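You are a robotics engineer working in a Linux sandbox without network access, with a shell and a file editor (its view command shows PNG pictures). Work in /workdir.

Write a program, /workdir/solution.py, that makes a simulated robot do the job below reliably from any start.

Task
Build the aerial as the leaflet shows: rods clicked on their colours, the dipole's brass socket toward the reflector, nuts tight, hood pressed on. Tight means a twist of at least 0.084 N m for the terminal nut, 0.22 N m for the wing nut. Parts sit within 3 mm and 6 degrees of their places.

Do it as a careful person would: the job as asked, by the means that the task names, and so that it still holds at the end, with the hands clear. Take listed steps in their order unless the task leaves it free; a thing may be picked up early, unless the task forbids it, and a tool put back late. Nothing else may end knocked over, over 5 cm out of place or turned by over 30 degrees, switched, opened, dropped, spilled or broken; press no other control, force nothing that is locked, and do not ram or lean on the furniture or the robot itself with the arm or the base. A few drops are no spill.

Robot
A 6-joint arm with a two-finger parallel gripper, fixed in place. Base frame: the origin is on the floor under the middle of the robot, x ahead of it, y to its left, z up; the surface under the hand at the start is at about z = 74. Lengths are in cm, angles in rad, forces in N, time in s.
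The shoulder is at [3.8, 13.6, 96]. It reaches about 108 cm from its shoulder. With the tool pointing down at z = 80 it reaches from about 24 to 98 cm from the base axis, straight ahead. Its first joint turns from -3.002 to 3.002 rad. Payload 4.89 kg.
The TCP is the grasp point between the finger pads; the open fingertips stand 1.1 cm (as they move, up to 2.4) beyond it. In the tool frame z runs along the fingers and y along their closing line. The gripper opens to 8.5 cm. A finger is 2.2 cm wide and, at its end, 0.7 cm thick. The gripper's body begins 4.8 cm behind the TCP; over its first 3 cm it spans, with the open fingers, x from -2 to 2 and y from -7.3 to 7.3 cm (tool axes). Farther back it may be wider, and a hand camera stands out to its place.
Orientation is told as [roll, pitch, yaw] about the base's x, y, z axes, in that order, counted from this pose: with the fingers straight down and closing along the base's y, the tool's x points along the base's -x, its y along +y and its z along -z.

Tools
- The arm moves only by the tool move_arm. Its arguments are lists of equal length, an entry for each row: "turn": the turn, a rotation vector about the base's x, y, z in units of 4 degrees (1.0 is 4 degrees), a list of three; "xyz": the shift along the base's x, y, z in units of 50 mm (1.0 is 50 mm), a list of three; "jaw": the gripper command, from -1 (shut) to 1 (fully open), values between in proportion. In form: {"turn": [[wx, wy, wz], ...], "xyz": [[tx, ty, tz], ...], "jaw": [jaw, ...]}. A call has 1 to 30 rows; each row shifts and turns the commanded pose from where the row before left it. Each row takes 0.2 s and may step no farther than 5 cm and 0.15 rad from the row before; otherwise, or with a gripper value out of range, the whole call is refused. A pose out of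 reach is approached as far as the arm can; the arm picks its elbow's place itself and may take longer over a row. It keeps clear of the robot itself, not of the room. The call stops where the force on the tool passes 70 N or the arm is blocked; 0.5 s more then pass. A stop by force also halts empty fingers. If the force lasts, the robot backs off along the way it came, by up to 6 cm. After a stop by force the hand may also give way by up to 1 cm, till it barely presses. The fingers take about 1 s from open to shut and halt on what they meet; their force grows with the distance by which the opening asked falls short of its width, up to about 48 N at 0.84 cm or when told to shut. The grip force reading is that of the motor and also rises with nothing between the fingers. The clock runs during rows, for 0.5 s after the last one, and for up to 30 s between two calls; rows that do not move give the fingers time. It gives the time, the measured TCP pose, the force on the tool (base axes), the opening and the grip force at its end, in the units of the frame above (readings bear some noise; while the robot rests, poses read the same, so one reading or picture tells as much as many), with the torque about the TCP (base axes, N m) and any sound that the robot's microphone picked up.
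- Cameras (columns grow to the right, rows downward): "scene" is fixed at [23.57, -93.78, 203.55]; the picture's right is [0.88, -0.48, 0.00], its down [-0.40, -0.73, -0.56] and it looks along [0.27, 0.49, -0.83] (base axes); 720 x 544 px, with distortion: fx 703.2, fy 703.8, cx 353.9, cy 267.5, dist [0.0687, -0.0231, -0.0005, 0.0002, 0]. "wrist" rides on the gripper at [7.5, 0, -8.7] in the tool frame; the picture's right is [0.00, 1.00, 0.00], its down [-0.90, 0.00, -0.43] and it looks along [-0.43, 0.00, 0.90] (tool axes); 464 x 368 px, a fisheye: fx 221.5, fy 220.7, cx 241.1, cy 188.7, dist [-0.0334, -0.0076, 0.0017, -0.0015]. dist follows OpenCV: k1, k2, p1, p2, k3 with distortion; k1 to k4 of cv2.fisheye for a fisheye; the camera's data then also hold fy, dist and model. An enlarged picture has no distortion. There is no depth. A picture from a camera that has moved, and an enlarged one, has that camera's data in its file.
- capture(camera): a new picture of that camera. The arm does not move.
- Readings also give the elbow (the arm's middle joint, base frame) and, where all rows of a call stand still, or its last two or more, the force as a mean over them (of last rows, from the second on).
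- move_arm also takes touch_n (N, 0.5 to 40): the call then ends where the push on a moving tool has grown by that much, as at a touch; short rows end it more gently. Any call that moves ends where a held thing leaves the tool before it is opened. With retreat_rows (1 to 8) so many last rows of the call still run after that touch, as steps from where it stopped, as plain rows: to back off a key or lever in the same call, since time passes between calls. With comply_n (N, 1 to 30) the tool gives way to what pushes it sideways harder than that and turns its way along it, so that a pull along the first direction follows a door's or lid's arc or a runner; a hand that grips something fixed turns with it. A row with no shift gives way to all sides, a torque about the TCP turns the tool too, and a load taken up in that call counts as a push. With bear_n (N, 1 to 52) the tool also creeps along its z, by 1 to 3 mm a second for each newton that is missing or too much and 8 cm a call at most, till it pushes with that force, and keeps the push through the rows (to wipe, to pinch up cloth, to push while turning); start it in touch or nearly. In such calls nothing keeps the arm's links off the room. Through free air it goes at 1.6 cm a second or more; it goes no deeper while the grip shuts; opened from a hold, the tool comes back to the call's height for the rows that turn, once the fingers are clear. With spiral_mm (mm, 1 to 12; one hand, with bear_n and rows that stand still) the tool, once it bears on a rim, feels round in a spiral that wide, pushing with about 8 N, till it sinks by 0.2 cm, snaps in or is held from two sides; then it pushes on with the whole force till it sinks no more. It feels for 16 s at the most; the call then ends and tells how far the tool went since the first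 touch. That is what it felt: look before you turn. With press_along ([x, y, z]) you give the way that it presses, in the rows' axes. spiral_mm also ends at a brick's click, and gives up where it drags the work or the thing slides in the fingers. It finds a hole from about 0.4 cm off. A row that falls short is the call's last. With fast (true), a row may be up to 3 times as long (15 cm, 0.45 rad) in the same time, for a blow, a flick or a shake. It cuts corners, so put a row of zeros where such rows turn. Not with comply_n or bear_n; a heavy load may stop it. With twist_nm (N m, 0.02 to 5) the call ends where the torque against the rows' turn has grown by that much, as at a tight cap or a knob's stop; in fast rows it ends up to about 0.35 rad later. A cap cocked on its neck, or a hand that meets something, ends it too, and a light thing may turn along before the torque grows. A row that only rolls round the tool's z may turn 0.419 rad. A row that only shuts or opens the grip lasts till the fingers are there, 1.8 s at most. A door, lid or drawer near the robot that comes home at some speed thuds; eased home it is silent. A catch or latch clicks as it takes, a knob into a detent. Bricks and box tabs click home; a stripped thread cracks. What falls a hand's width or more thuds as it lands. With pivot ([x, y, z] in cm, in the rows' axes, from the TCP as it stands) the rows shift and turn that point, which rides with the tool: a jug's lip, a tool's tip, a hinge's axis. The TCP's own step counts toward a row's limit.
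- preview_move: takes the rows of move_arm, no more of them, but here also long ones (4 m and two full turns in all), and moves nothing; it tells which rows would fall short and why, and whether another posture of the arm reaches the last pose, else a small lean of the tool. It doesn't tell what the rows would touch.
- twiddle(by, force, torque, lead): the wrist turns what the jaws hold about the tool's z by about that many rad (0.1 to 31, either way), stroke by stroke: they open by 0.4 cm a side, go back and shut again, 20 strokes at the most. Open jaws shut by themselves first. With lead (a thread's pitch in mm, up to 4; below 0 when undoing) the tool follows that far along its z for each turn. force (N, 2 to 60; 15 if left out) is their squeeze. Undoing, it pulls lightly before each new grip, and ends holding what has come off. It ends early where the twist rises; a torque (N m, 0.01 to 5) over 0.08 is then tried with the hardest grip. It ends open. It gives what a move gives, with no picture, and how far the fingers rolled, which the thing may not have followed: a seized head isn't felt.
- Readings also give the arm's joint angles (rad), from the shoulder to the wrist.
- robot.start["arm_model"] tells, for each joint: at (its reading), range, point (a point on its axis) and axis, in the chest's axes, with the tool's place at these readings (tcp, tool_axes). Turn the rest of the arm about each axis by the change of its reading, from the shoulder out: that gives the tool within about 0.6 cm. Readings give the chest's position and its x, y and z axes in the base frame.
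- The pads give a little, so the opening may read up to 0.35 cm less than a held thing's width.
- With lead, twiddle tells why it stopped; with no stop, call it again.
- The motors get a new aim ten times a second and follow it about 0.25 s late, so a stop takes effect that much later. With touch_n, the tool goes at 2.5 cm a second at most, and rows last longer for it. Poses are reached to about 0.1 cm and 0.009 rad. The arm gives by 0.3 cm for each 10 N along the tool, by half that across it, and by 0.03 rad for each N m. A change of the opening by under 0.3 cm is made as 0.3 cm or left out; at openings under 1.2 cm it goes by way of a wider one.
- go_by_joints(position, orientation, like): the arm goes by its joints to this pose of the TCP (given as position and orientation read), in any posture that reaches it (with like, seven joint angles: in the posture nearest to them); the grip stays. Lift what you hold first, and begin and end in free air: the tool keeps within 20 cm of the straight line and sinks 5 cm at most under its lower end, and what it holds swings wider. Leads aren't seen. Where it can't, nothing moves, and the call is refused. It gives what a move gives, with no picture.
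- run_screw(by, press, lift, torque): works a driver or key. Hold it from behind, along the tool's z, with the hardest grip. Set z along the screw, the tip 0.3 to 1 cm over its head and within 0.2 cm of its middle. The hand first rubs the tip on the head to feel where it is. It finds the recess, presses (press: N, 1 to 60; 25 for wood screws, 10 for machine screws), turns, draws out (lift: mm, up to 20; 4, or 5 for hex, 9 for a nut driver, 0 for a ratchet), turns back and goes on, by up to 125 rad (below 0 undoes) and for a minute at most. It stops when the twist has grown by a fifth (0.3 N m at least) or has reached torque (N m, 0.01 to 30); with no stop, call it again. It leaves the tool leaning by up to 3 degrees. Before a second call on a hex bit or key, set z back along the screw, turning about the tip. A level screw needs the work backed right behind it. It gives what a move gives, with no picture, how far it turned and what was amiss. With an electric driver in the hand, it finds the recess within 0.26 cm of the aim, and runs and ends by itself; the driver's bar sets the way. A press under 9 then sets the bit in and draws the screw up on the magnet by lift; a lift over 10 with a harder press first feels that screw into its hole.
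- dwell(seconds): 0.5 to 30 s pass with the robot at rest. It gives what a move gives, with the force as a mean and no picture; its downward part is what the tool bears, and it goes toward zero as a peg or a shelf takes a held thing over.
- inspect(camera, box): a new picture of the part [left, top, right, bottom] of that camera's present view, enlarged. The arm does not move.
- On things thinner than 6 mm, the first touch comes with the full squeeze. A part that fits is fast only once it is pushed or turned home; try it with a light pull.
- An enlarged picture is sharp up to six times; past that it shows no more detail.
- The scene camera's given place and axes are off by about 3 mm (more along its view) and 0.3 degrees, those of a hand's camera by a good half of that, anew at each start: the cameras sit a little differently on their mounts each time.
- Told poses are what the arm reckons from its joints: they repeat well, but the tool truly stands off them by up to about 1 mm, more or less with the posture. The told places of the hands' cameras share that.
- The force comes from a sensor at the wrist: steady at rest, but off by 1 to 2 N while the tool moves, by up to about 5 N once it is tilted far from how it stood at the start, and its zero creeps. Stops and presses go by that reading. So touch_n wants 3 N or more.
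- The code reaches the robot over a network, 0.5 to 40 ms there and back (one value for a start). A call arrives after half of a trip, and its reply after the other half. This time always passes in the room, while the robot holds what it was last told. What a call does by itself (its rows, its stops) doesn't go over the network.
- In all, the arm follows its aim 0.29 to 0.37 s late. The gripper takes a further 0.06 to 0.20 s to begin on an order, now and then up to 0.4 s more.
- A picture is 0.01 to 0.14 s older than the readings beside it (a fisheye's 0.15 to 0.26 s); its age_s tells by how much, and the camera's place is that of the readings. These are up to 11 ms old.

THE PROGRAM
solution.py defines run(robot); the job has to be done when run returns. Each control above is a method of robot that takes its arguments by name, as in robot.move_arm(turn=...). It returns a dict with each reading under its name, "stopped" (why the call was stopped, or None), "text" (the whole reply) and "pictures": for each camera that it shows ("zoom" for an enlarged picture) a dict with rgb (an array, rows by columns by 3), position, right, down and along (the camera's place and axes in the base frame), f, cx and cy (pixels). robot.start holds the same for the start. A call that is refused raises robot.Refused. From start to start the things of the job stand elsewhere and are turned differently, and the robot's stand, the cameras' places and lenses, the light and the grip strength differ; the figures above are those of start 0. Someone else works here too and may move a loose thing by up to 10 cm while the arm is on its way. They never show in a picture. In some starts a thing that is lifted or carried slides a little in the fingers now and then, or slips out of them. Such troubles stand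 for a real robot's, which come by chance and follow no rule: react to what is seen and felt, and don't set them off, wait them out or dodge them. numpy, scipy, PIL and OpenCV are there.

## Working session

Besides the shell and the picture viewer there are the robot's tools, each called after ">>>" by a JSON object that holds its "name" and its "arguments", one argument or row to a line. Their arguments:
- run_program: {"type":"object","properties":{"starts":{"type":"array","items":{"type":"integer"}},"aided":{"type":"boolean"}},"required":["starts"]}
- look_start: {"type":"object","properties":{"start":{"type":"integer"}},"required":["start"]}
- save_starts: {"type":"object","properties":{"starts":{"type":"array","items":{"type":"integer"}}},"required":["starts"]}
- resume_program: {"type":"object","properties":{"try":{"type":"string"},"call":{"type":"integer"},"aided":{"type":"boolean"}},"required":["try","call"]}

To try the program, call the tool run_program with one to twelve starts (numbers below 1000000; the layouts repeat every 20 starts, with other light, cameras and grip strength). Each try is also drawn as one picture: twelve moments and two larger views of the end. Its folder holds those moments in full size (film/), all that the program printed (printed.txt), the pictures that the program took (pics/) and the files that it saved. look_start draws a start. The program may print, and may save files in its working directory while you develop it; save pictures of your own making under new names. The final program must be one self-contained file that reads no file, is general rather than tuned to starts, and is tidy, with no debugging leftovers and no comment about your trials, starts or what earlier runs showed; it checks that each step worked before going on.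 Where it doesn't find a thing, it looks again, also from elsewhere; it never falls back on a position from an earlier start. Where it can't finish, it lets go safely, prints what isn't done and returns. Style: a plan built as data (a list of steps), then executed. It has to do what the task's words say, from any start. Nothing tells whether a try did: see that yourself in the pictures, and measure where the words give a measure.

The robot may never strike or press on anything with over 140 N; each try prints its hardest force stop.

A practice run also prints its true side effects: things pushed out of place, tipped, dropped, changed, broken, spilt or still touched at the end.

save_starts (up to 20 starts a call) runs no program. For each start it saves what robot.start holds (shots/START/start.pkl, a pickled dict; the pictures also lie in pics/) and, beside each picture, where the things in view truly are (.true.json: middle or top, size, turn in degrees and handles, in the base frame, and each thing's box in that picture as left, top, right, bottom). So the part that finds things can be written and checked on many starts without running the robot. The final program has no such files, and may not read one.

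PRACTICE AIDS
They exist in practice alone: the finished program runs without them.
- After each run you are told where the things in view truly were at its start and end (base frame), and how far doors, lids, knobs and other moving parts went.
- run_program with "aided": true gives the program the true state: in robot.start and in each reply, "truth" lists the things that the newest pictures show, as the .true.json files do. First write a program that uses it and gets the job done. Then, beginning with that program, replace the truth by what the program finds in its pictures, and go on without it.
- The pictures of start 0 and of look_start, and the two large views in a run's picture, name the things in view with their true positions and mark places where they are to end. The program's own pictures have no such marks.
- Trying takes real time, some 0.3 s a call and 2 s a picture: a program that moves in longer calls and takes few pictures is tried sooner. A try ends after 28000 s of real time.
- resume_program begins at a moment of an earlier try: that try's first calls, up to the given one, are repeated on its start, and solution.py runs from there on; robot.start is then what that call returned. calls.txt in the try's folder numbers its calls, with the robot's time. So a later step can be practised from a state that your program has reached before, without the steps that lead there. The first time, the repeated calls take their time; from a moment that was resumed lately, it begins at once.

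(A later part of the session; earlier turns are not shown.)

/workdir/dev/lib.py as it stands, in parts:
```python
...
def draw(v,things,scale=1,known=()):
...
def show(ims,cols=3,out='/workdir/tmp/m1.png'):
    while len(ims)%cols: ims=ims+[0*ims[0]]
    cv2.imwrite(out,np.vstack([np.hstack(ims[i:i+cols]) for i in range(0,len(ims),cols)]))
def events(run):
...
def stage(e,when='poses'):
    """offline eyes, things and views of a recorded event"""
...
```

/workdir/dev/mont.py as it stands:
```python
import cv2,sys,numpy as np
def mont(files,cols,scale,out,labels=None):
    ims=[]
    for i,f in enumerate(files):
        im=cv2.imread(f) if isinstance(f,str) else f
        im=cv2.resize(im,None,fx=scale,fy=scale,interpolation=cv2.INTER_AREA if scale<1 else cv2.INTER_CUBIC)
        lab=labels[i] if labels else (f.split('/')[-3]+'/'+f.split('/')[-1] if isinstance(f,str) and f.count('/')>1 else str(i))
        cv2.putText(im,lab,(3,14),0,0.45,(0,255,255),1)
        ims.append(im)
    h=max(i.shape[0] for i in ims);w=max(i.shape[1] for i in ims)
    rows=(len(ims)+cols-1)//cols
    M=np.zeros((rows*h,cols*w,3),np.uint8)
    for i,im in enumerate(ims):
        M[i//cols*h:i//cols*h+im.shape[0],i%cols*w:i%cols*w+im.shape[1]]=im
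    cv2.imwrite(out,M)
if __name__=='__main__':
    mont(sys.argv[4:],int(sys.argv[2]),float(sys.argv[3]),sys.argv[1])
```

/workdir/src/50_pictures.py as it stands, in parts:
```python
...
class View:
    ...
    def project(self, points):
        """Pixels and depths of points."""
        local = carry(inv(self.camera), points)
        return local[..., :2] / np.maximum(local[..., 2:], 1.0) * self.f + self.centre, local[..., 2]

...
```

>>> {"name": "run_program", "arguments": {
  "starts": [103,107,108,109,110,112]
}}

```text
start 103: the program ran to its end; ended at 1687 s after 1138 calls; force stops 0; side effects: none; picture: runs/054_start103/film.png
truly, at the start (base frame, cm): reflector bar middle [58.3, -15.3, 75.0], turned 1.0 degrees; balun board middle [64.2, -18.2, 74.6], turned 103.0 degrees; wing nut middle [96.2, -26.6, 74.7], turned -54.0 degrees; folded dipole middle [89.4, 10.0, 76.1], turned -4.0 degrees; terminal nut middle [95.5, 5.7, 74.6], turned 45.0 degrees; terminal nut middle [89.7, -5.0, 74.6], turned -137.0 degrees; weather hood middle [75.9, -27.8, 76.2], turned 38.0 degrees; director rod middle [66.9, 23.4, 75.0], turned -60.0 degrees; director rod middle [89.2, 34.4, 75.0], turned 165.0 degrees; director rod middle [79.6, 24.7, 75.6], turned -24.0 degrees; director rod middle [63.6, 69.6, 75.0], turned 92.0 degrees; director rod middle [67.2, 37.2, 75.0], turned -104.0 degrees; short batten middle [77.8, -10.0, 75.2], turned -90.0 degrees
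truly, at the end (base frame, cm): reflector bar middle [75.8, -37.9, 74.9], turned 75.0 degrees; balun board middle [64.7, -18.2, 74.6], turned 98.0 degrees; wing nut middle [96.2, -26.6, 74.7], turned -54.0 degrees; folded dipole middle [89.4, 10.0, 76.1], turned -4.0 degrees; terminal nut middle [95.5, 5.7, 74.6], turned 45.0 degrees; terminal nut middle [89.7, -5.0, 74.6], turned -137.0 degrees; weather hood middle [75.9, -27.8, 76.2], turned 38.0 degrees; director rod middle [66.9, 23.4, 75.0], turned -60.0 degrees; director rod middle [66.5, 4.1, 75.5], turned -165.0 degrees; director rod middle [64.1, -4.9, 75.0], turned -164.0 degrees; director rod middle [63.6, 69.6, 75.0], turned 92.0 degrees; director rod middle [64.0, 34.0, 75.5], turned 165.0 degrees; narrow board middle [77.4, -25.8, 74.4], turned -93.0 degrees; short batten middle [77.8, -10.0, 75.2], turned -90.0 degrees
 162 DROPPING reflector near [63 -9 88] lean 0
 163 SETBACK the reflector slipped out of the fingers op [2.8, 1.81, 1.81, 0.97]
lay_on, reflector: the reflector slipped out of the fingers
 315 SETBACK the reflector won't stand up op [0.8, 0.8, 1.92, 1.92]
lay_on, reflector: the reflector won't stand up
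 448 SETBACK the reflector won't stand up op [0.8, 0.8, 1.92, 1.92]
lay_on, reflector: the reflector won't stand up
 582 SETBACK the reflector won't stand up op [0.8, 0.8, 1.92, 1.92]
lay_on, reflector: the reflector won't stand up
 715 SETBACK the reflector won't stand up op [0.8, 0.8, 1.92, 1.92]
lay_on, reflector: the reflector won't stand up
 842 SETBACK the reflector slipped out of the fingers op [0.8, 0.8, 0.0, 0.0]
lay_on, reflector: the reflector slipped out of the fingers
1005 SETBACK the reflector won't stand up op [0.8, 0.8, 1.92, 1.92]
lay_on, reflector: the reflector won't stand up
1138 SETBACK the reflector won't stand up op [0.8, 0.8, 1.92, 1.92]
lay_on, reflector: the reflector won't stand up
1138 FAILED lay_on reflector

start 107: the program ran to its end; ended at 952 s after 699 calls; force stops 0; side effects: none; picture: runs/054_start107/film.png
truly, at the start (base frame, cm): reflector bar middle [60.5, 21.7, 75.6], turned -172.0 degrees; balun board middle [77.8, -11.6, 75.2], turned -142.0 degrees; wing nut middle [94.1, -4.6, 74.7], turned -43.0 degrees; folded dipole middle [94.9, 14.7, 76.1], turned -173.0 degrees; terminal nut middle [92.1, -8.0, 74.6], turned -138.0 degrees; terminal nut middle [62.1, -3.4, 74.6], turned 158.0 degrees; weather hood middle [69.3, -7.0, 75.4], turned -102.0 degrees; director rod middle [46.1, 28.4, 75.0], turned -73.0 degrees; director rod middle [16.8, 62.6, 75.0], turned 161.0 degrees; director rod middle [54.9, 44.8, 75.0], turned -12.0 degrees; director rod middle [43.1, 62.0, 75.0], turned 126.0 degrees; director rod middle [37.3, 36.2, 75.0], turned -25.0 degrees; short batten middle [76.2, 5.5, 75.2], turned -45.0 degrees
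truly, at the end (base frame, cm): reflector bar middle [44.8, 41.8, 79.8], turned -45.0 degrees; balun board middle [77.8, -11.6, 75.2], turned -142.0 degrees; wing nut middle [44.9, 41.8, 81.7], turned -65.0 degrees; folded dipole middle [37.7, 77.4, 76.6], turned -15.0 degrees; terminal nut middle [92.3, -8.3, 74.6], turned -48.0 degrees; terminal nut middle [62.1, -3.4, 74.6], turned 158.0 degrees; weather hood middle [69.3, -7.0, 75.4], turned -102.0 degrees; director rod middle [23.2, 45.8, 75.5], turned -165.0 degrees; director rod middle [16.8, 62.6, 75.0], turned 161.0 degrees; director rod middle [10.5, 50.1, 75.5], turned -135.0 degrees; director rod middle [43.1, 62.0, 75.0], turned 126.0 degrees; director rod middle [53.0, 7.6, 75.5], turned -135.0 degrees; long batten middle [35.9, 54.3, 75.2], turned -45.0 degrees; leaflet middle [77.0, 50.6, 87.3], turned -46.0 degrees
 159 DROPPING reflector near [52 36 88] lean 0
 160 SETBACK the reflector slipped out of the fingers op [2.83, 1.81, 1.81, 0.92]
lay_on, reflector: the reflector slipped out of the fingers
 218 DROPPING wing nut near [86 -1 82] lean 20
 219 SETBACK the wing nut slipped out of the fingers op [4.68, 3.72, 3.72, 2.75]
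screw_on, wing nut: the wing nut slipped out of the fingers
 382 SETBACK the wing nut won't stand up op [0.0, 0.0, 0.0, 0.0]
screw_on, wing nut: the wing nut won't stand up
 606 DROPPING dipole near [64 33 88] lean 0
 607 SETBACK the dipole slipped out of the fingers op [5.21, 4.24, 4.24, 3.36]
click_on, dipole: the dipole slipped out of the fingers
 640 SETBACK the dipole has moved op [None, 5.21, 5.21, None]
click_on, dipole: the dipole has moved
 677 SETBACK the fingers did not close on the dipole as they should op [5.25, 4.51, 5.25, 5.25]
click_on, dipole: the fingers did not close on the dipole as they should
 699 SETBACK there is no free way op [7.39, 7.39, 8.44, 8.44]
click_on, dipole: there is no free way
 699 SETBACK there is no free way op [7.39, 7.39, 8.44, 8.44]
click_on, dipole: there is no free way
 699 SETBACK there is no free way op [7.39, 7.39, 8.44, 8.44]
click_on, dipole: there is no free way
 699 SETBACK there is no free way op [7.39, 7.39, 8.44, 8.44]
click_on, dipole: there is no free way
 699 SETBACK there is no free way op [7.39, 7.39, 8.44, 8.44]
click_on, dipole: there is no free way
 699 FAILED click_on dipole

start 108: the program ran to its end; ended at 495 s after 387 calls; force stops 0; side effects: none; picture: runs/054_start108/film.png
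truly, at the start (base frame, cm): reflector bar middle [69.6, -50.8, 75.0], turned 57.0 degrees; balun board middle [54.3, -62.5, 75.1], turned 130.0 degrees; wing nut middle [61.0, -62.0, 74.7], turned 50.0 degrees; folded dipole middle [45.1, -18.7, 76.1], turned 145.0 degrees; terminal nut middle [35.9, -43.4, 74.6], turned -121.0 degrees; terminal nut middle [37.5, -48.7, 74.6], turned 175.0 degrees; weather hood middle [37.2, -65.7, 75.4], turned -15.0 degrees; director rod middle [68.6, -4.2, 75.0], turned 21.0 degrees; director rod middle [50.3, 35.0, 75.0], turned 121.0 degrees; director rod middle [58.5, 20.9, 75.0], turned 48.0 degrees; director rod middle [47.0, 2.2, 75.0], turned 91.0 degrees; director rod middle [42.4, 21.7, 75.0], turned -131.0 degrees; short batten middle [52.8, -45.0, 75.2], turned -90.0 degrees
truly, at the end (base frame, cm): reflector bar middle [56.3, 2.8, 79.8], turned 90.0 degrees; balun board middle [51.6, -74.0, 74.6], turned 58.0 degrees; wing nut middle [55.8, -76.2, 74.7], turned 3.0 degrees; folded dipole middle [45.1, -18.7, 76.1], turned 145.0 degrees; terminal nut middle [35.9, -43.4, 74.6], turned -121.0 degrees; terminal nut middle [37.5, -48.7, 74.6], turned 175.0 degrees; weather hood middle [37.2, -65.7, 75.4], turned -15.0 degrees; director rod middle [70.4, 15.0, 75.0], turned -75.0 degrees; director rod middle [42.4, 21.7, 75.0], turned -131.0 degrees; narrow board middle [56.3, -71.8, 74.4], turned -122.0 degrees; short batten middle [52.8, -45.0, 75.2], turned -90.0 degrees
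 184 SETBACK the fingers did not close on the wing nut as they should op [2.65, 0.81, 2.68, 2.68]
screw_on, wing nut: the fingers did not close on the wing nut as they should
 199 DROPPING wing nut near [58 -57 81] lean 2
 200 SETBACK the wing nut slipped out of the fingers op [4.73, 3.72, 3.72, 2.76]
screw_on, wing nut: the wing nut slipped out of the fingers
 327 SETBACK the wing nut won't stand up op [0.0, 0.0, 0.0, 0.0]
screw_on, wing nut: the wing nut won't stand up
 342 SETBACK the arm does not reach there op [0.0, 0.0, 0.0, 0.0]
screw_on, wing nut: the arm does not reach there
 360 SETBACK there is no way to grip the wing nut op [None, 8.53, None, None]
screw_on, wing nut: there is no way to grip the wing nut
 369 SETBACK there is no way to grip the wing nut op [None, 8.53, None, None]
screw_on, wing nut: there is no way to grip the wing nut
 378 SETBACK there is no way to grip the wing nut op [None, 8.53, None, None]
screw_on, wing nut: there is no way to grip the wing nut
 387 SETBACK there is no way to grip the wing nut op [None, 8.53, None, None]
screw_on, wing nut: there is no way to grip the wing nut
 387 FAILED screw_on wing nut

start 109: the program ran to its end; ended at 405 s after 295 calls; force stops 0; side effects: none; picture: runs/054_start109/film.png
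truly, at the start (base frame, cm): reflector bar middle [72.1, -20.4, 75.0], turned 118.0 degrees; balun board middle [75.0, -32.6, 74.6], turned 165.0 degrees; wing nut middle [54.9, -32.7, 74.7], turned -26.0 degrees; folded dipole middle [56.7, -45.4, 76.4], turned 120.0 degrees; terminal nut middle [81.7, -37.4, 74.6], turned 139.0 degrees; terminal nut middle [68.7, -58.3, 74.6], turned -47.0 degrees; weather hood middle [74.0, -60.1, 75.4], turned 180.0 degrees; director rod middle [63.5, 11.0, 75.0], turned -84.0 degrees; director rod middle [63.2, 37.1, 75.0], turned -55.0 degrees; director rod middle [77.2, 25.3, 75.0], turned -18.0 degrees; director rod middle [71.8, -2.3, 75.0], turned 65.0 degrees; director rod middle [61.8, 27.3, 75.0], turned 162.0 degrees
truly, at the end (base frame, cm): reflector bar middle [66.3, 7.8, 79.8], turned 90.0 degrees; balun board middle [75.0, -32.6, 74.6], turned 165.0 degrees; wing nut middle [50.1, -46.2, 74.6], turned 119.0 degrees; folded dipole middle [54.7, -35.7, 75.7], turned -28.0 degrees; terminal nut middle [81.7, -37.4, 74.6], turned 139.0 degrees; terminal nut middle [68.7, -58.3, 74.6], turned -47.0 degrees; weather hood middle [74.0, -60.1, 75.4], turned 180.0 degrees; director rod middle [54.9, 41.0, 75.0], turned -45.0 degrees; director rod middle [63.2, 37.1, 75.0], turned -55.0 degrees; director rod middle [77.2, 25.3, 75.0], turned -18.0 degrees; director rod middle [61.8, 27.3, 75.0], turned 162.0 degrees; narrow board middle [63.3, -51.9, 74.4], turned -90.0 degrees; short batten middle [64.8, -40.8, 75.2], turned -93.0 degrees
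 115 DROPPING green rod near [61 -9 88] lean 0
 116 SETBACK the green rod slipped out of the fingers op [4.04, 3.0, 3.0, 2.04]
make_room, reflector: the green rod slipped out of the fingers
 153 DROPPING wing nut near [54 -33 82] lean 8
 154 SETBACK the wing nut slipped out of the fingers op [4.72, 3.72, 3.72, 2.83]
screw_on, wing nut: the wing nut slipped out of the fingers
 205 DROPPING dipole near [57 -38 83] lean 32
 206 SETBACK the dipole slipped out of the fingers op [5.2, 4.28, 4.28, 3.24]
screw_on, wing nut: the dipole slipped out of the fingers
 223 SETBACK the wing nut slipped out of the fingers op [3.64, 3.64, 2.68, 2.68]
screw_on, wing nut: the wing nut slipped out of the fingers
 259 SETBACK there is no way to grip the wing nut op [None, 8.52, None, None]
screw_on, wing nut: there is no way to grip the wing nut
 268 SETBACK there is no way to grip the wing nut op [None, 8.52, None, None]
screw_on, wing nut: there is no way to grip the wing nut
 277 SETBACK there is no way to grip the wing nut op [None, 8.52, None, None]
screw_on, wing nut: there is no way to grip the wing nut
 286 SETBACK there is no way to grip the wing nut op [None, 8.52, None, None]
screw_on, wing nut: there is no way to grip the wing nut
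 295 SETBACK there is no way to grip the wing nut op [None, 8.52, None, None]
screw_on, wing nut: there is no way to grip the wing nut
 295 FAILED screw_on wing nut

start 110: the program ran to its end; ended at 1512 s after 1145 calls; force stops 0; side effects: none; picture: runs/054_start110/film.png
truly, at the start (base frame, cm): reflector bar middle [70.2, -53.8, 75.0], turned 177.0 degrees; balun board middle [64.3, -26.0, 74.6], turned 159.0 degrees; wing nut middle [35.7, -24.4, 74.7], turned -30.0 degrees; folded dipole middle [47.1, -45.4, 76.8], turned -91.0 degrees; terminal nut middle [46.1, -27.4, 74.6], turned -110.0 degrees; terminal nut middle [48.9, -22.4, 74.6], turned -17.0 degrees; weather hood middle [68.8, -13.8, 75.4], turned 132.0 degrees; director rod middle [46.2, 5.1, 75.0], turned 0.0 degrees; director rod middle [68.7, 22.0, 75.0], turned 146.0 degrees; director rod middle [64.6, 1.1, 75.0], turned 149.0 degrees; director rod middle [58.7, 38.6, 75.0], turned -82.0 degrees; director rod middle [37.4, 0.8, 75.0], turned 170.0 degrees
truly, at the end (base frame, cm): reflector bar middle [56.3, 7.8, 79.8], turned -90.0 degrees; balun board middle [64.3, -26.0, 74.6], turned 159.0 degrees; wing nut middle [55.0, -7.1, 75.3], turned -86.0 degrees; folded dipole middle [47.1, -45.4, 76.8], turned -91.0 degrees; terminal nut middle [46.1, -27.4, 74.6], turned -110.0 degrees; terminal nut middle [48.9, -22.4, 74.6], turned -17.0 degrees; weather hood middle [68.8, -13.8, 75.4], turned 132.0 degrees; director rod middle [44.7, 29.0, 75.0], turned 15.0 degrees; director rod middle [68.7, 22.0, 75.0], turned 146.0 degrees; director rod middle [47.7, 46.9, 75.5], turned -75.0 degrees; director rod middle [58.7, 38.6, 75.0], turned -82.0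 degrees; director rod middle [37.4, 0.8, 75.0], turned 170.0 degrees; narrow board middle [53.3, -51.8, 74.4], turned -90.0 degrees; short batten middle [50.9, -39.0, 75.2], turned -89.0 degrees
 181 DROPPING wing nut near [55 -8 88] lean 0
 182 SETBACK the wing nut slipped out of the fingers op [4.72, 3.67, 3.67, 2.83]
screw_on, wing nut: the wing nut slipped out of the fingers
 311 SETBACK the wing nut is not to be found op [None, 8.52, None, None]
screw_on, wing nut: the wing nut is not to be found
 479 SETBACK the wing nut is not to be found op [None, 8.47, None, None]
screw_on, wing nut: the wing nut is not to be found
 611 SETBACK the wing nut is not to be found op [None, 8.47, None, None]
screw_on, wing nut: the wing nut is not to be found
 743 SETBACK the wing nut is not to be found op [8.47, None, 8.47, None]
screw_on, wing nut: the wing nut is not to be found
 884 SETBACK the wing nut is not to be found op [8.52, None, 8.52, None]
screw_on, wing nut: the wing nut is not to be found
1013 SETBACK the wing nut is not to be found op [8.52, None, 8.52, None]
screw_on, wing nut: the wing nut is not to be found
1145 SETBACK the wing nut is not to be found op [8.52, None, 8.52, None]
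screw_on, wing nut: the wing nut is not to be found
1145 FAILED screw_on wing nut

start 112: the program ran to its end; ended at 937 s after 745 calls; force stops 0; side effects: none; picture: runs/054_start112/film.png
truly, at the start (base frame, cm): 
truly, at the end (base frame, cm): 
  93 DROPPING red rod near [62 14 82] lean 9
  94 SETBACK the red rod slipped out of the fingers op [4.03, 3.0, 3.0, 2.07]
make_room, reflector: the red rod slipped out of the fingers
 131 DROPPING reflector near [66 -9 88] lean 0
 132 SETBACK the reflector slipped out of the fingers op [2.77, 1.81, 1.81, 0.96]
lay_on, reflector: the reflector slipped out of the fingers
 241 SETBACK the wing nut slipped out of the fingers op [4.74, 3.66, 3.66, 3.4]
screw_on, wing nut: the wing nut slipped out of the fingers
 403 SETBACK there is no way to grip the wing nut op [None, 8.51, None, None]
screw_on, wing nut: there is no way to grip the wing nut
 412 SETBACK there is no way to grip the wing nut op [None, 8.51, None, None]
screw_on, wing nut: there is no way to grip the wing nut
 421 SETBACK there is no way to grip the wing nut op [None, 8.51, None, None]
screw_on, wing nut: there is no way to grip the wing nut
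 580 SETBACK the wing nut is not to be found op [None, 8.51, None, None]
screw_on, wing nut: the wing nut is not to be found
 727 SETBACK there is no way to grip the wing nut op [None, 8.47, None, None]
screw_on, wing nut: there is no way to grip the wing nut
 736 SETBACK there is no way to grip the wing nut op [None, 8.47, None, None]
screw_on, wing nut: there is no way to grip the wing nut
 745 SETBACK there is no way to grip the wing nut op [None, 8.47, None, None]
screw_on, wing nut: there is no way to grip the wing nut
 745 FAILED screw_on wing nut
```

```bash
cd /workdir && for s in 103 107; do echo "=== $s"; grep -v "^ *[0-9]* *move_arm" runs/054_start$s/log.txt | grep -v "gripped\|in_hand" | cut -c1-150 | sed -n '/DROPPING/,$p' | head -${N:-42}; done
```

```text
=== 103
 162 DROPPING reflector near [63 -9 88] lean 0
 163 SETBACK the reflector slipped out of the fingers op [2.8, 1.81, 1.81, 0.97]
 184 identify missing []
 193 study reflector True [61.6 -14.7 75.0] tilt 179 lift -0.02 
 193 pick reflector w2.52 lean 49/40 hold [-0.87 0.00 2.77] out [0.0 -0.0 3.0] to [84.6 -16.8 74.9] tilt 89
 214 study reflector True [84.7 -17.2 74.9] tilt 90 lift -0.00 
 214 pick reflector w0.80 lean 0/0 hold [3.37 -0.60 1.99] out [0.0 -0.0 3.0] to [75.8 -37.8 74.9] tilt 89
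 235 study reflector True [75.7 -38.0 74.9] tilt 89 lift 0.00 
 235 pick reflector w0.80 lean 0/0 hold [3.37 -0.60 1.99] out [0.0 0.0 3.0] to [93.3 -17.1 74.9] tilt 89
 257 study reflector True [93.4 -16.8 74.9] tilt 90 lift -0.01 
 257 pick reflector w0.80 lean 0/0 hold [-3.37 0.60 1.99] out [0.0 -0.0 3.0] to [87.6 -17.2 74.9] tilt 89
 279 study reflector True [87.5 -17.0 74.9] tilt 89 lift -0.01 
 279 pick reflector w0.80 lean 0/0 hold [3.37 0.60 1.99] out [0.0 0.0 3.0] to [75.5 55.1 74.9] tilt 89
 301 study reflector True [75.6 54.7 74.9] tilt 90 lift -0.01 
 301 pick reflector w0.80 lean 0/0 hold [3.37 -0.60 1.99] out [0.0 0.0 3.0] to [75.8 -37.8 74.9] tilt 89
 315 SETBACK the reflector won't stand up op [0.8, 0.8, 1.92, 1.92]
 324 study reflector True [75.8 -38.2 74.9] tilt 89 lift -0.00 
 324 pick reflector w0.80 lean 0/0 hold [3.37 -0.60 1.99] out [0.0 -0.0 3.0] to [75.8 -38.2 74.9] tilt 89
 347 study reflector True [75.6 -37.9 74.9] tilt 89 lift -0.01 
 347 pick reflector w0.80 lean 0/0 hold [-3.37 0.60 1.99] out [0.0 0.0 3.0] to [93.3 -17.1 74.9] tilt 89
 368 study reflector True [93.5 -17.1 74.9] tilt 90 lift -0.00 
 368 pick reflector w0.80 lean 0/0 hold [-3.37 0.60 1.99] out [-0.0 0.0 3.0] to [93.3 -10.9 74.9] tilt 89
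 390 study reflector True [93.3 -11.0 74.9] tilt 90 lift -0.01 
 390 pick reflector w0.80 lean 0/0 hold [3.37 -0.60 1.99] out [0.0 -0.0 3.0] to [87.6 -17.2 74.9] tilt 89
 413 study reflector True [87.3 -17.0 74.9] tilt 90 lift -0.00 
 413 pick reflector w0.80 lean 0/0 hold [3.37 0.60 1.99] out [-0.0 -0.0 3.0] to [93.6 -16.9 74.9] tilt 89
 435 study reflector True [93.5 -16.8 74.9] tilt 89 lift -0.02 
 435 pick reflector w0.80 lean 0/0 hold [-3.37 -0.60 1.99] out [0.0 -0.0 3.0] to [75.5 55.1 74.9] tilt 89
 448 SETBACK the reflector won't stand up op [0.8, 0.8, 1.92, 1.92]
 457 study reflector True [75.6 54.8 74.9] tilt 90 lift -0.01 
 457 pick reflector w0.80 lean 4/4 hold [3.38 -0.60 1.62] out [0.0 -0.0 3.0] to [75.9 54.9 74.9] tilt 89
 478 study reflector True [75.6 54.7 74.9] tilt 89 lift -0.00 
 478 pick reflector w0.80 lean 4/4 hold [3.38 0.60 1.62] out [-0.0 -0.0 3.0] to [72.7 -37.8 74.9] tilt 89
 502 study reflector True [72.6 -38.0 74.9] tilt 90 lift -0.01 
 502 pick reflector w0.80 lean 0/0 hold [-3.37 -0.60 1.99] out [-0.0 0.0 3.0] to [75.7 -38.2 74.9] tilt 89
 526 study reflector True [75.6 -38.0 74.9] tilt 89 lift 0.00 
 526 pick reflector w0.80 lean 0/0 hold [3.37 0.60 1.99] out [-0.0 0.0 3.0] to [90.4 -10.9 74.9] tilt 89
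 548 study reflector True [90.3 -11.1 74.9] tilt 90 lift -0.01 
 548 pick reflector w0.80 lean 0/0 hold [-3.37 -0.60 1.99] out [0.0 0.0 3.0] to [93.6 -16.9 74.9] tilt 89
 569 study reflector True [93.6 -17.1 74.9] tilt 89 lift -0.01 
 569 pick reflector w0.80 lean 0/0 hold [-3.37 -0.60 1.99] out [0.0 -0.0 3.0] to [87.6 -17.2 74.9] tilt 89
 582 SETBACK the reflector won't stand up op [0.8, 0.8, 1.92, 1.92]
=== 107
 159 DROPPING reflector near [52 36 88] lean 0
 160 SETBACK the reflector slipped out of the fingers op [2.83, 1.81, 1.81, 0.92]
 181 identify missing []
 190 study reflector True [50.5 34.3 80.3] tilt 32 lift 0.00 
 190 pick reflector w1.80 lean 32/0 hold [2.52 0.00 2.33] out [0.0 0.0 3.0] to [44.8 41.9 80.0] tilt 0
 200   brought reflector [0.00 -0.00 0.01]
 203 === done True lay_on reflector t 288.1 cpu 55
 212 study wing nut True [93.9 -4.5 74.7] tilt 89 lift -0.00 
 212 pick wing nut w3.70 lean 29/31 hold [0.29 -0.00 2.11] out [0.0 0.0 3.0] to [63.9 5.4 74.3] tilt 28
 218 DROPPING wing nut near [86 -1 82] lean 20
 219 SETBACK the wing nut slipped out of the fingers op [4.68, 3.72, 3.72, 2.75]
 246 identify missing []
 256 study wing nut True [90.5 -6.6 74.7] tilt 90 lift 0.01 
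 271 study wing nut False [90.7 -6.1 74.7] tilt 120 lift 0.00 
 280 study wing nut True [90.8 -6.2 74.6] tilt 120 lift 0.00 
 295 study wing nut False [90.8 -6.1 74.6] tilt 121 lift 0.00 
 304 study wing nut True [90.9 -6.1 74.6] tilt 119 lift 0.00 
 319 study wing nut False [90.9 -5.8 74.6] tilt 127 lift 0.00 
 328 study wing nut True [91.2 -5.9 74.6] tilt 120 lift 0.00 
 343 study wing nut False [91.1 -5.9 74.7] tilt 123 lift 0.00 
 352 study wing nut True [91.2 -5.9 74.6] tilt 120 lift 0.00 
 367 study wing nut False [91.3 -5.7 74.6] tilt 119 lift 0.00 
 376 study wing nut True [91.5 -5.7 74.6] tilt 120 lift -0.01 
 382 SETBACK the wing nut won't stand up op [0.0, 0.0, 0.0, 0.0]
 391 study wing nut False [91.6 -5.5 74.7] tilt 131 lift 0.00 
 400 study wing nut True [91.8 -5.5 74.6] tilt 119 lift -0.01 
 415 study wing nut False [91.7 -5.5 74.6] tilt 119 lift 0.00 
 424 study wing nut True [91.8 -5.4 74.6] tilt 119 lift 0.00 
 439 study wing nut False [92.0 -5.2 74.7] tilt 127 lift 0.00 
 448 study wing nut True [92.2 -5.2 74.6] tilt 119 lift 0.00 
 463 study wing nut True [94.0 -4.6 74.6] tilt 119 lift -0.00 
 463 pick wing nut w3.70 lean 0/11 hold [0.81 0.00 1.79] out [0.0 -0.0 3.0] to [62.7 5.7 74.9] tilt 108
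 485 study wing nut True [63.7 5.5 74.6] tilt 120 lift 0.00 
 485 pick wing nut w3.70 lean 50/41 hold [-0.43 -0.00 2.25] out [-0.0 0.0 3.0] to [65.2 3.3 74.3] tilt 28
 507 study wing nut True [65.0 3.3 74.8] tilt 0 lift 0.00 
 507 pick wing nut w3.70 lean 0/0 hold [-0.00 -0.00 2.10] out [0.0 -0.0 3.0] to [44.8 41.9 80.8] tilt 0
 518   brought wing nut [-0.03 -0.02 0.63]
 529   stroke wing nut [-0.02 0.02 -0.03] [-0.1 -0.3 0.0] 0 [0.00 0.00 0.00]
 534   stroke wing nut [0.01 -0.01 -0.01] [-0.4 -0.2 0.2] 0 [0.00 0.00 0.00]
 539   stroke wing nut [0.00 -0.01 0.04] [-0.2 0.1 0.1] 0 [0.00 0.00 0.00]
 544   stroke wing nut [-0.01 0.00 0.04] [-0.1 0.0 -0.3] 0 [0.00 0.00 0.00]
 549   stroke wing nut [0.00 -0.01 0.02] [-0.8 -0.3 -0.1] 0 [0.00 0.00 0.00]
```

```bash
cd /workdir && for s in 108 109 110 112; do echo "=== $s"; grep -v "^ *[0-9]* *move_arm" runs/054_start$s/log.txt | grep -v "gripped\|in_hand" | cut -c1-140 | sed -n '/done True lay_on reflector/,$p' | head -${N:-30}; done
```

```text
=== 108
 144 === done True lay_on reflector t 202.8 cpu 44
 153 study wing nut True [61.0 -62.0 74.7] tilt 90 lift -0.00 
 168 study wing nut False [60.8 -62.0 74.7] tilt 90 lift 0.00 
 177 study wing nut True [60.9 -62.1 74.7] tilt 89 lift 0.00 
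 177 pick wing nut w1.66 lean 16/18 hold [0.00 0.00 2.33] out [0.0 -0.0 3.0] to [40.3 -35.4 74.9] tilt 108
 184 SETBACK the fingers did not close on the wing nut as they should op [2.65, 0.81, 2.68, 2.68]
 193 study wing nut True [61.7 -62.3 74.6] tilt 119 lift 0.00 
 193 pick wing nut w3.70 lean 0/11 hold [1.13 0.00 1.79] out [0.0 0.0 3.0] to [40.3 -35.4 74.9] tilt 108
 199 DROPPING wing nut near [58 -57 81] lean 2
 200 SETBACK the wing nut slipped out of the fingers op [4.73, 3.72, 3.72, 2.76]
 227 identify missing []
 237 study wing nut True [59.6 -60.8 74.8] tilt 84 lift 0.00 
 252 study wing nut True [59.9 -63.7 74.7] tilt 89 lift -0.00 
 267 study wing nut False [59.8 -63.6 74.7] tilt 95 lift 0.00 
 276 study wing nut True [59.8 -63.7 74.8] tilt 85 lift 0.00 
 291 study wing nut True [60.2 -66.5 74.7] tilt 85 lift 0.00 
 306 study wing nut True [59.6 -69.2 74.7] tilt 85 lift 0.00 
 321 study wing nut True [59.2 -72.1 74.7] tilt 86 lift 0.00 
 327 SETBACK the wing nut won't stand up op [0.0, 0.0, 0.0, 0.0]
 336 study wing nut True [58.0 -74.6 74.7] tilt 86 lift 0.00 
 342 SETBACK the arm does not reach there op [0.0, 0.0, 0.0, 0.0]
 351 study wing nut False [55.7 -76.1 74.7] tilt 104 lift 0.04 
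 360 study wing nut True [55.8 -76.1 74.7] tilt 89 lift -0.01 
 360 SETBACK there is no way to grip the wing nut op [None, 8.53, None, None]
 369 study wing nut True [55.7 -76.1 74.7] tilt 89 lift -0.01 
 369 SETBACK there is no way to grip the wing nut op [None, 8.53, None, None]
 378 study wing nut True [55.8 -76.1 74.7] tilt 89 lift -0.01 
 378 SETBACK there is no way to grip the wing nut op [None, 8.53, None, None]
 387 study wing nut True [55.8 -76.1 74.7] tilt 89 lift -0.01 
 387 SETBACK there is no way to grip the wing nut op [None, 8.53, None, None]
=== 109
 138 === done True lay_on reflector t 195.5 cpu 49
 147 study wing nut True [54.9 -32.6 74.7] tilt 89 lift 0.00 
 147 pick wing nut w3.70 lean 9/51 hold [0.16 0.00 1.89] out [0.0 -0.0 3.0] to [51.8 -33.6 74.3] tilt 28
 153 DROPPING wing nut near [54 -33 82] lean 8
 154 SETBACK the wing nut slipped out of the fingers op [4.72, 3.72, 3.72, 2.83]
 181 identify missing []
 190 study wing nut True [50.2 -41.6 74.6] tilt 119 lift 0.00 
 199 study dipole True [56.7 -45.3 76.6] tilt 47 lift 0.22 
 199 pick dipole w4.20 lean 45/9 hold [2.06 -0.50 1.68] out [0.0 0.0 3.0] to [52.3 -24.9 75.2] tilt 0
 205 DROPPING dipole near [57 -38 83] lean 32
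 206 SETBACK the dipole slipped out of the fingers op [5.2, 4.28, 4.28, 3.24]
 215 study wing nut True [50.2 -41.6 74.6] tilt 120 lift 0.00 
 215 pick wing nut w3.70 lean 55/36 hold [-0.45 -0.00 2.18] out [0.0 -0.0 3.0] to [51.6 -39.7 74.3] tilt 28
 223 SETBACK the wing nut slipped out of the fingers op [3.64, 3.64, 2.68, 2.68]
 250 identify missing []
 259 study wing nut True [50.1 -46.1 74.6] tilt 119 lift 0.00 
 259 SETBACK there is no way to grip the wing nut op [None, 8.52, None, None]
 268 study wing nut True [50.0 -46.1 74.6] tilt 119 lift 0.00 
 268 SETBACK there is no way to grip the wing nut op [None, 8.52, None, None]
 277 study wing nut True [50.0 -46.1 74.6] tilt 119 lift 0.00 
 277 SETBACK there is no way to grip the wing nut op [None, 8.52, None, None]
 286 study wing nut True [50.0 -46.1 74.6] tilt 119 lift 0.00 
 286 SETBACK there is no way to grip the wing nut op [None, 8.52, None, None]
 295 study wing nut True [50.1 -46.2 74.6] tilt 119 lift 0.00 
 295 SETBACK there is no way to grip the wing nut op [None, 8.52, None, None]
 295 === done False screw_on wing nut t 404.5 cpu 79
 295 FAILED screw_on wing nut
=== 110
 145 === done True lay_on reflector t 200.8 cpu 43
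 154 study wing nut True [35.8 -24.3 74.7] tilt 90 lift 0.00 
 154 pick wing nut w3.70 lean 40/21 hold [-0.34 -0.00 2.15] out [-0.0 0.0 3.0] to [38.8 -33.6 74.3] tilt 28
 175 study wing nut True [38.7 -33.4 74.8] tilt 0 lift 0.00 
 175 pick wing nut w3.70 lean 0/0 hold [0.00 0.00 2.10] out [-0.0 0.0 3.0] to [56.4 7.8 80.8] tilt 0
 181 DROPPING wing nut near [55 -8 88] lean 0
 182 SETBACK the wing nut slipped out of the fingers op [4.72, 3.67, 3.67, 2.83]
 209 identify missing ['wing nut']
 230 identify missing ['wing nut']
 251 identify missing []
 260 study wing nut None
 281 identify missing []
 281 study wing nut None
 302 identify missing []
 311 study wing nut False [99.5 7.7 75.0] tilt 56 lift 0.00 
 311 study wing nut None
 311 SETBACK the wing nut is not to be found op [None, 8.52, None, None]
 338 identify missing []
 347 study wing nut None
 368 identify missing []
 377 study wing nut None
 398 identify missing ['wing nut']
 419 identify missing []
 419 study wing nut None
 440 identify missing []
 449 study wing nut None
 470 identify missing []
 479 study wing nut False [99.4 10.2 75.0] tilt 56 lift 0.00 
 479 SETBACK the wing nut is not to be found op [None, 8.47, None, None]
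 488 study wing nut None
=== 112
 203 === done True lay_on reflector t 282.8 cpu 52
 212 study wing nut True [67.1 -60.2 74.7] tilt 90 lift -0.00 
 212 pick wing nut w3.70 lean 10/51 hold [0.16 -0.00 1.89] out [0.0 -0.0 3.0] to [71.5 -30.6 74.3] tilt 28
 234 study wing nut True [71.6 -30.5 74.8] tilt 0 lift -0.00 
 234 pick wing nut w3.70 lean 0/0 hold [0.00 0.00 2.10] out [0.0 0.0 3.0] to [56.3 7.7 80.8] tilt 0
 241 SETBACK the wing nut slipped out of the fingers op [4.74, 3.66, 3.66, 3.4]
 268 identify missing []
 277 study wing nut False
 298 identify missing []
 298 study wing nut None
 319 identify missing []
 319 study wing nut None
 340 identify missing []
 349 study wing nut False
 370 identify missing []
 379 study wing nut True [58.2 5.4 80.5] tilt 95 lift 5.76 
 394 study wing nut False [66.4 6.2 74.8] tilt 121 lift 0.14 
 403 study wing nut True [66.6 6.2 74.6] tilt 119 lift -0.00 
 403 SETBACK there is no way to grip the wing nut op [None, 8.51, None, None]
 412 study wing nut True [66.6 6.2 74.6] tilt 119 lift -0.00 
 412 SETBACK there is no way to grip the wing nut op [None, 8.51, None, None]
 421 study wing nut True [66.9 6.2 74.7] tilt 94 lift 0.00 
 421 SETBACK there is no way to grip the wing nut op [None, 8.51, None, None]
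 430 study wing nut None
 451 identify missing []
 460 study wing nut False
 481 identify missing []
 490 study wing nut False
 511 identify missing []
 520 study wing nut False
```

```bash
cd /workdir && cat > dev/t60.py <<'EOF'
# close pictures of several study events: t60.py run:call ...
exec(open('/workdir/dev/lib.py').read())
ims=[]
for a in sys.argv[1:]:
    run,n=a.split(':'); n=int(n)
    e=[e for e in events('runs/'+run) if e['shots'] and e['shots'][0][0]<=n<=e['shots'][-1][0]+1][0]
    E,TH,V=stage(e,'after'); ims+=[draw(V[i],[x for x in TH.values()]) for i in (0,3,4)]
show(ims,6)
EOF
timeout 200 python3 dev/t60.py 054_start107:256 054_start107:304 054_start108:153 054_start108:237 054_start109:259 054_start109:190 054_start112:379 054_start112:403; python3 -c "
import cv2;i=cv2.imread('/workdir/tmp/m1.png');cv2.imwrite('/workdir/tmp/m1.png',cv2.resize(i,None,fx=.7,fy=.7,interpolation=cv2.INTER_AREA))"
```

```text
(no output)
```

View /workdir/tmp/m1.png

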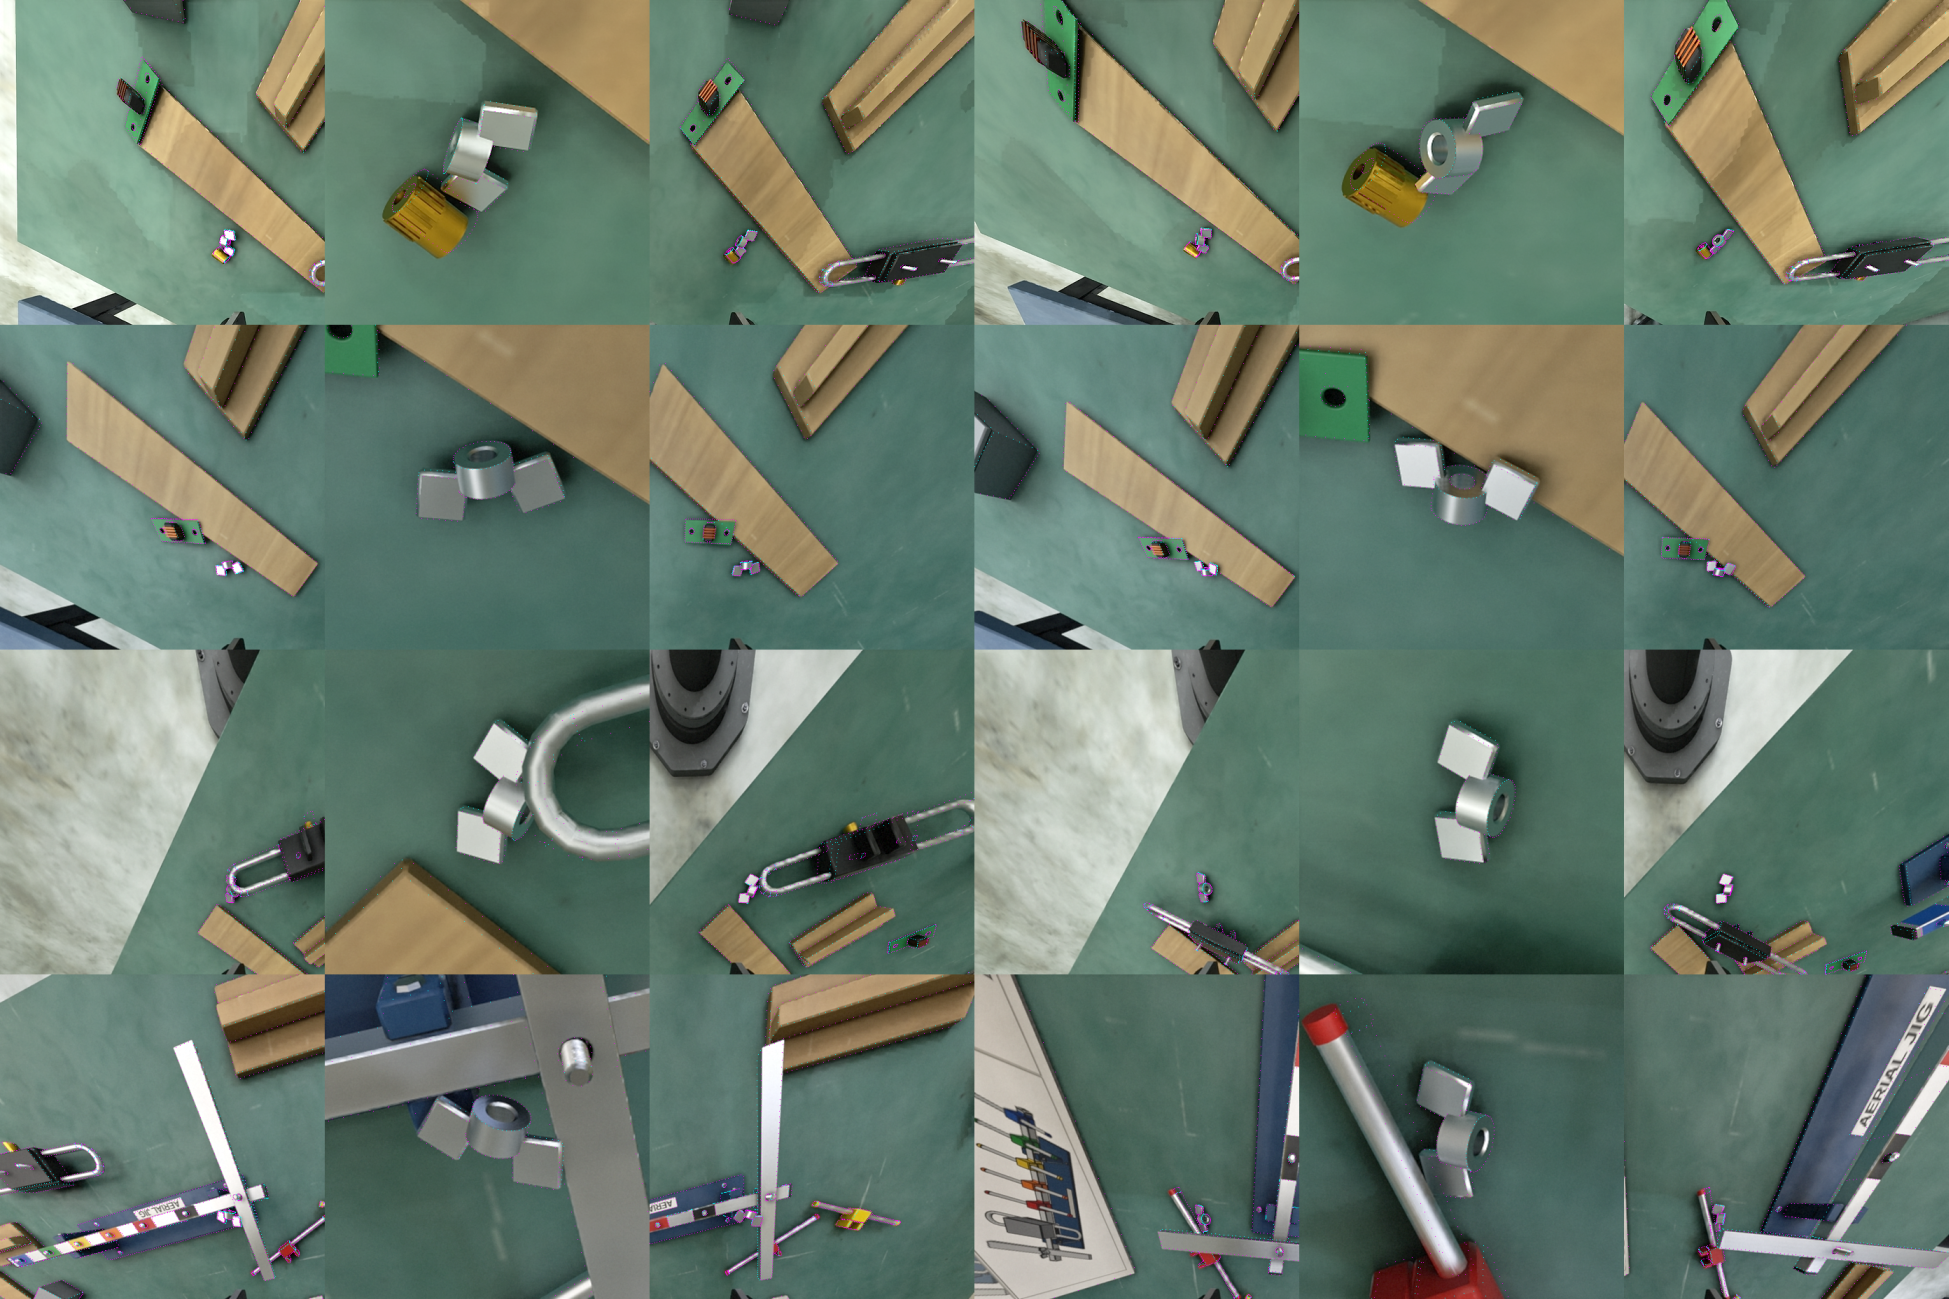

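```bash
cd /workdir && cat > dev/t61.py <<'EOF'
# a true place in the views of surveys: t61.py run x y z
exec(open('/workdir/dev/lib.py').read())
run=sys.argv[1]; p=np.array(list(map(float,sys.argv[2:5]))); ims=[]
for e in [e for e in events(run) if e['what']=='survey'][:int(os.environ.get('N',4))]:
    E,TH,V=stage(e,'after')
    for v in V:
        (u,w),d=v.project(p)
        if 20<u<444 and 20<w<444: ims.append(cv2.resize(cv2.getRectSubPix(v.rgb[...,::-1].copy(),(90,90),(float(u),float(w))),(270,270),interpolation=cv2.INTER_CUBIC))
show(ims[:28],7)
EOF
timeout 200 python3 dev/t61.py runs/054_start110 55 -7.1 75.3; grep -v "^ *[0-9]* *move_arm" runs/054_start107/log.txt | cut -c1-170 | sed -n '/DROPPING dipole/,$p' | head -20
```

```text
 606 DROPPING dipole near [64 33 88] lean 0
 607 SETBACK the dipole slipped out of the fingers op [5.21, 4.24, 4.24, 3.36]
 628 identify missing []
 637 study dipole True [65.8 34.5 76.1] tilt 0 lift -0.00 
 637 pick dipole w4.20 lean 0/0 hold [2.58 0.50 1.29] out [0.0 0.0 3.0] to [50.3 36.3 80.0] tilt 0
 640   still_there dipole False
 640 SETBACK the dipole has moved op [None, 5.21, 5.21, None]
 649 study dipole True [66.6 35.2 76.1] tilt 179 lift -0.00 
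 649 pick dipole w7.40 lean 49/40 hold [0.47 0.00 1.43] out [0.0 0.0 3.0] to [40.7 79.2 77.1] tilt 89
 655   gripped 7.39
 657   in_hand dipole near [-0.07 -0.04 -0.00][-0.0 0.1 -0.0] 0.13 far [-0.44 0.07 -0.29][-0.0 -2.4 0.0] 0.24 
 670 study dipole True [38.5 79.8 76.5] tilt 13 lift 0.00 
 670 pick dipole w4.20 lean 13/0 hold [2.58 0.50 1.29] out [0.0 0.0 3.0] to [50.3 36.3 80.0] tilt 0
 677 SETBACK the fingers did not close on the dipole as they should op [5.25, 4.51, 5.25, 5.25]
 686 study dipole True [38.3 79.7 76.4] tilt 147 lift 0.17 
 686 pick dipole w7.40 lean 7/50 hold [1.02 0.00 0.90] out [0.0 -0.0 3.0] to [38.6 77.1 76.1] tilt 89
 692   gripped 7.39
 694   in_hand dipole near [0.07 0.00 0.00][0.0 0.2 -0.0] 0.41 far [-0.09 0.01 0.28][0.0 -0.6 -0.0] 0.55 
 699 SETBACK there is no free way op [7.39, 7.39, 8.44, 8.44]
 699 SETBACK there is no free way op [7.39, 7.39, 8.44, 8.44]Traceback (most recent call last):
  File "/workdir/dev/t61.py", line 7, in <module>
    (u,w),d=v.project(p)
    ^^^^^
ValueError: not enough values to unpack (expected 2, got 1)
```

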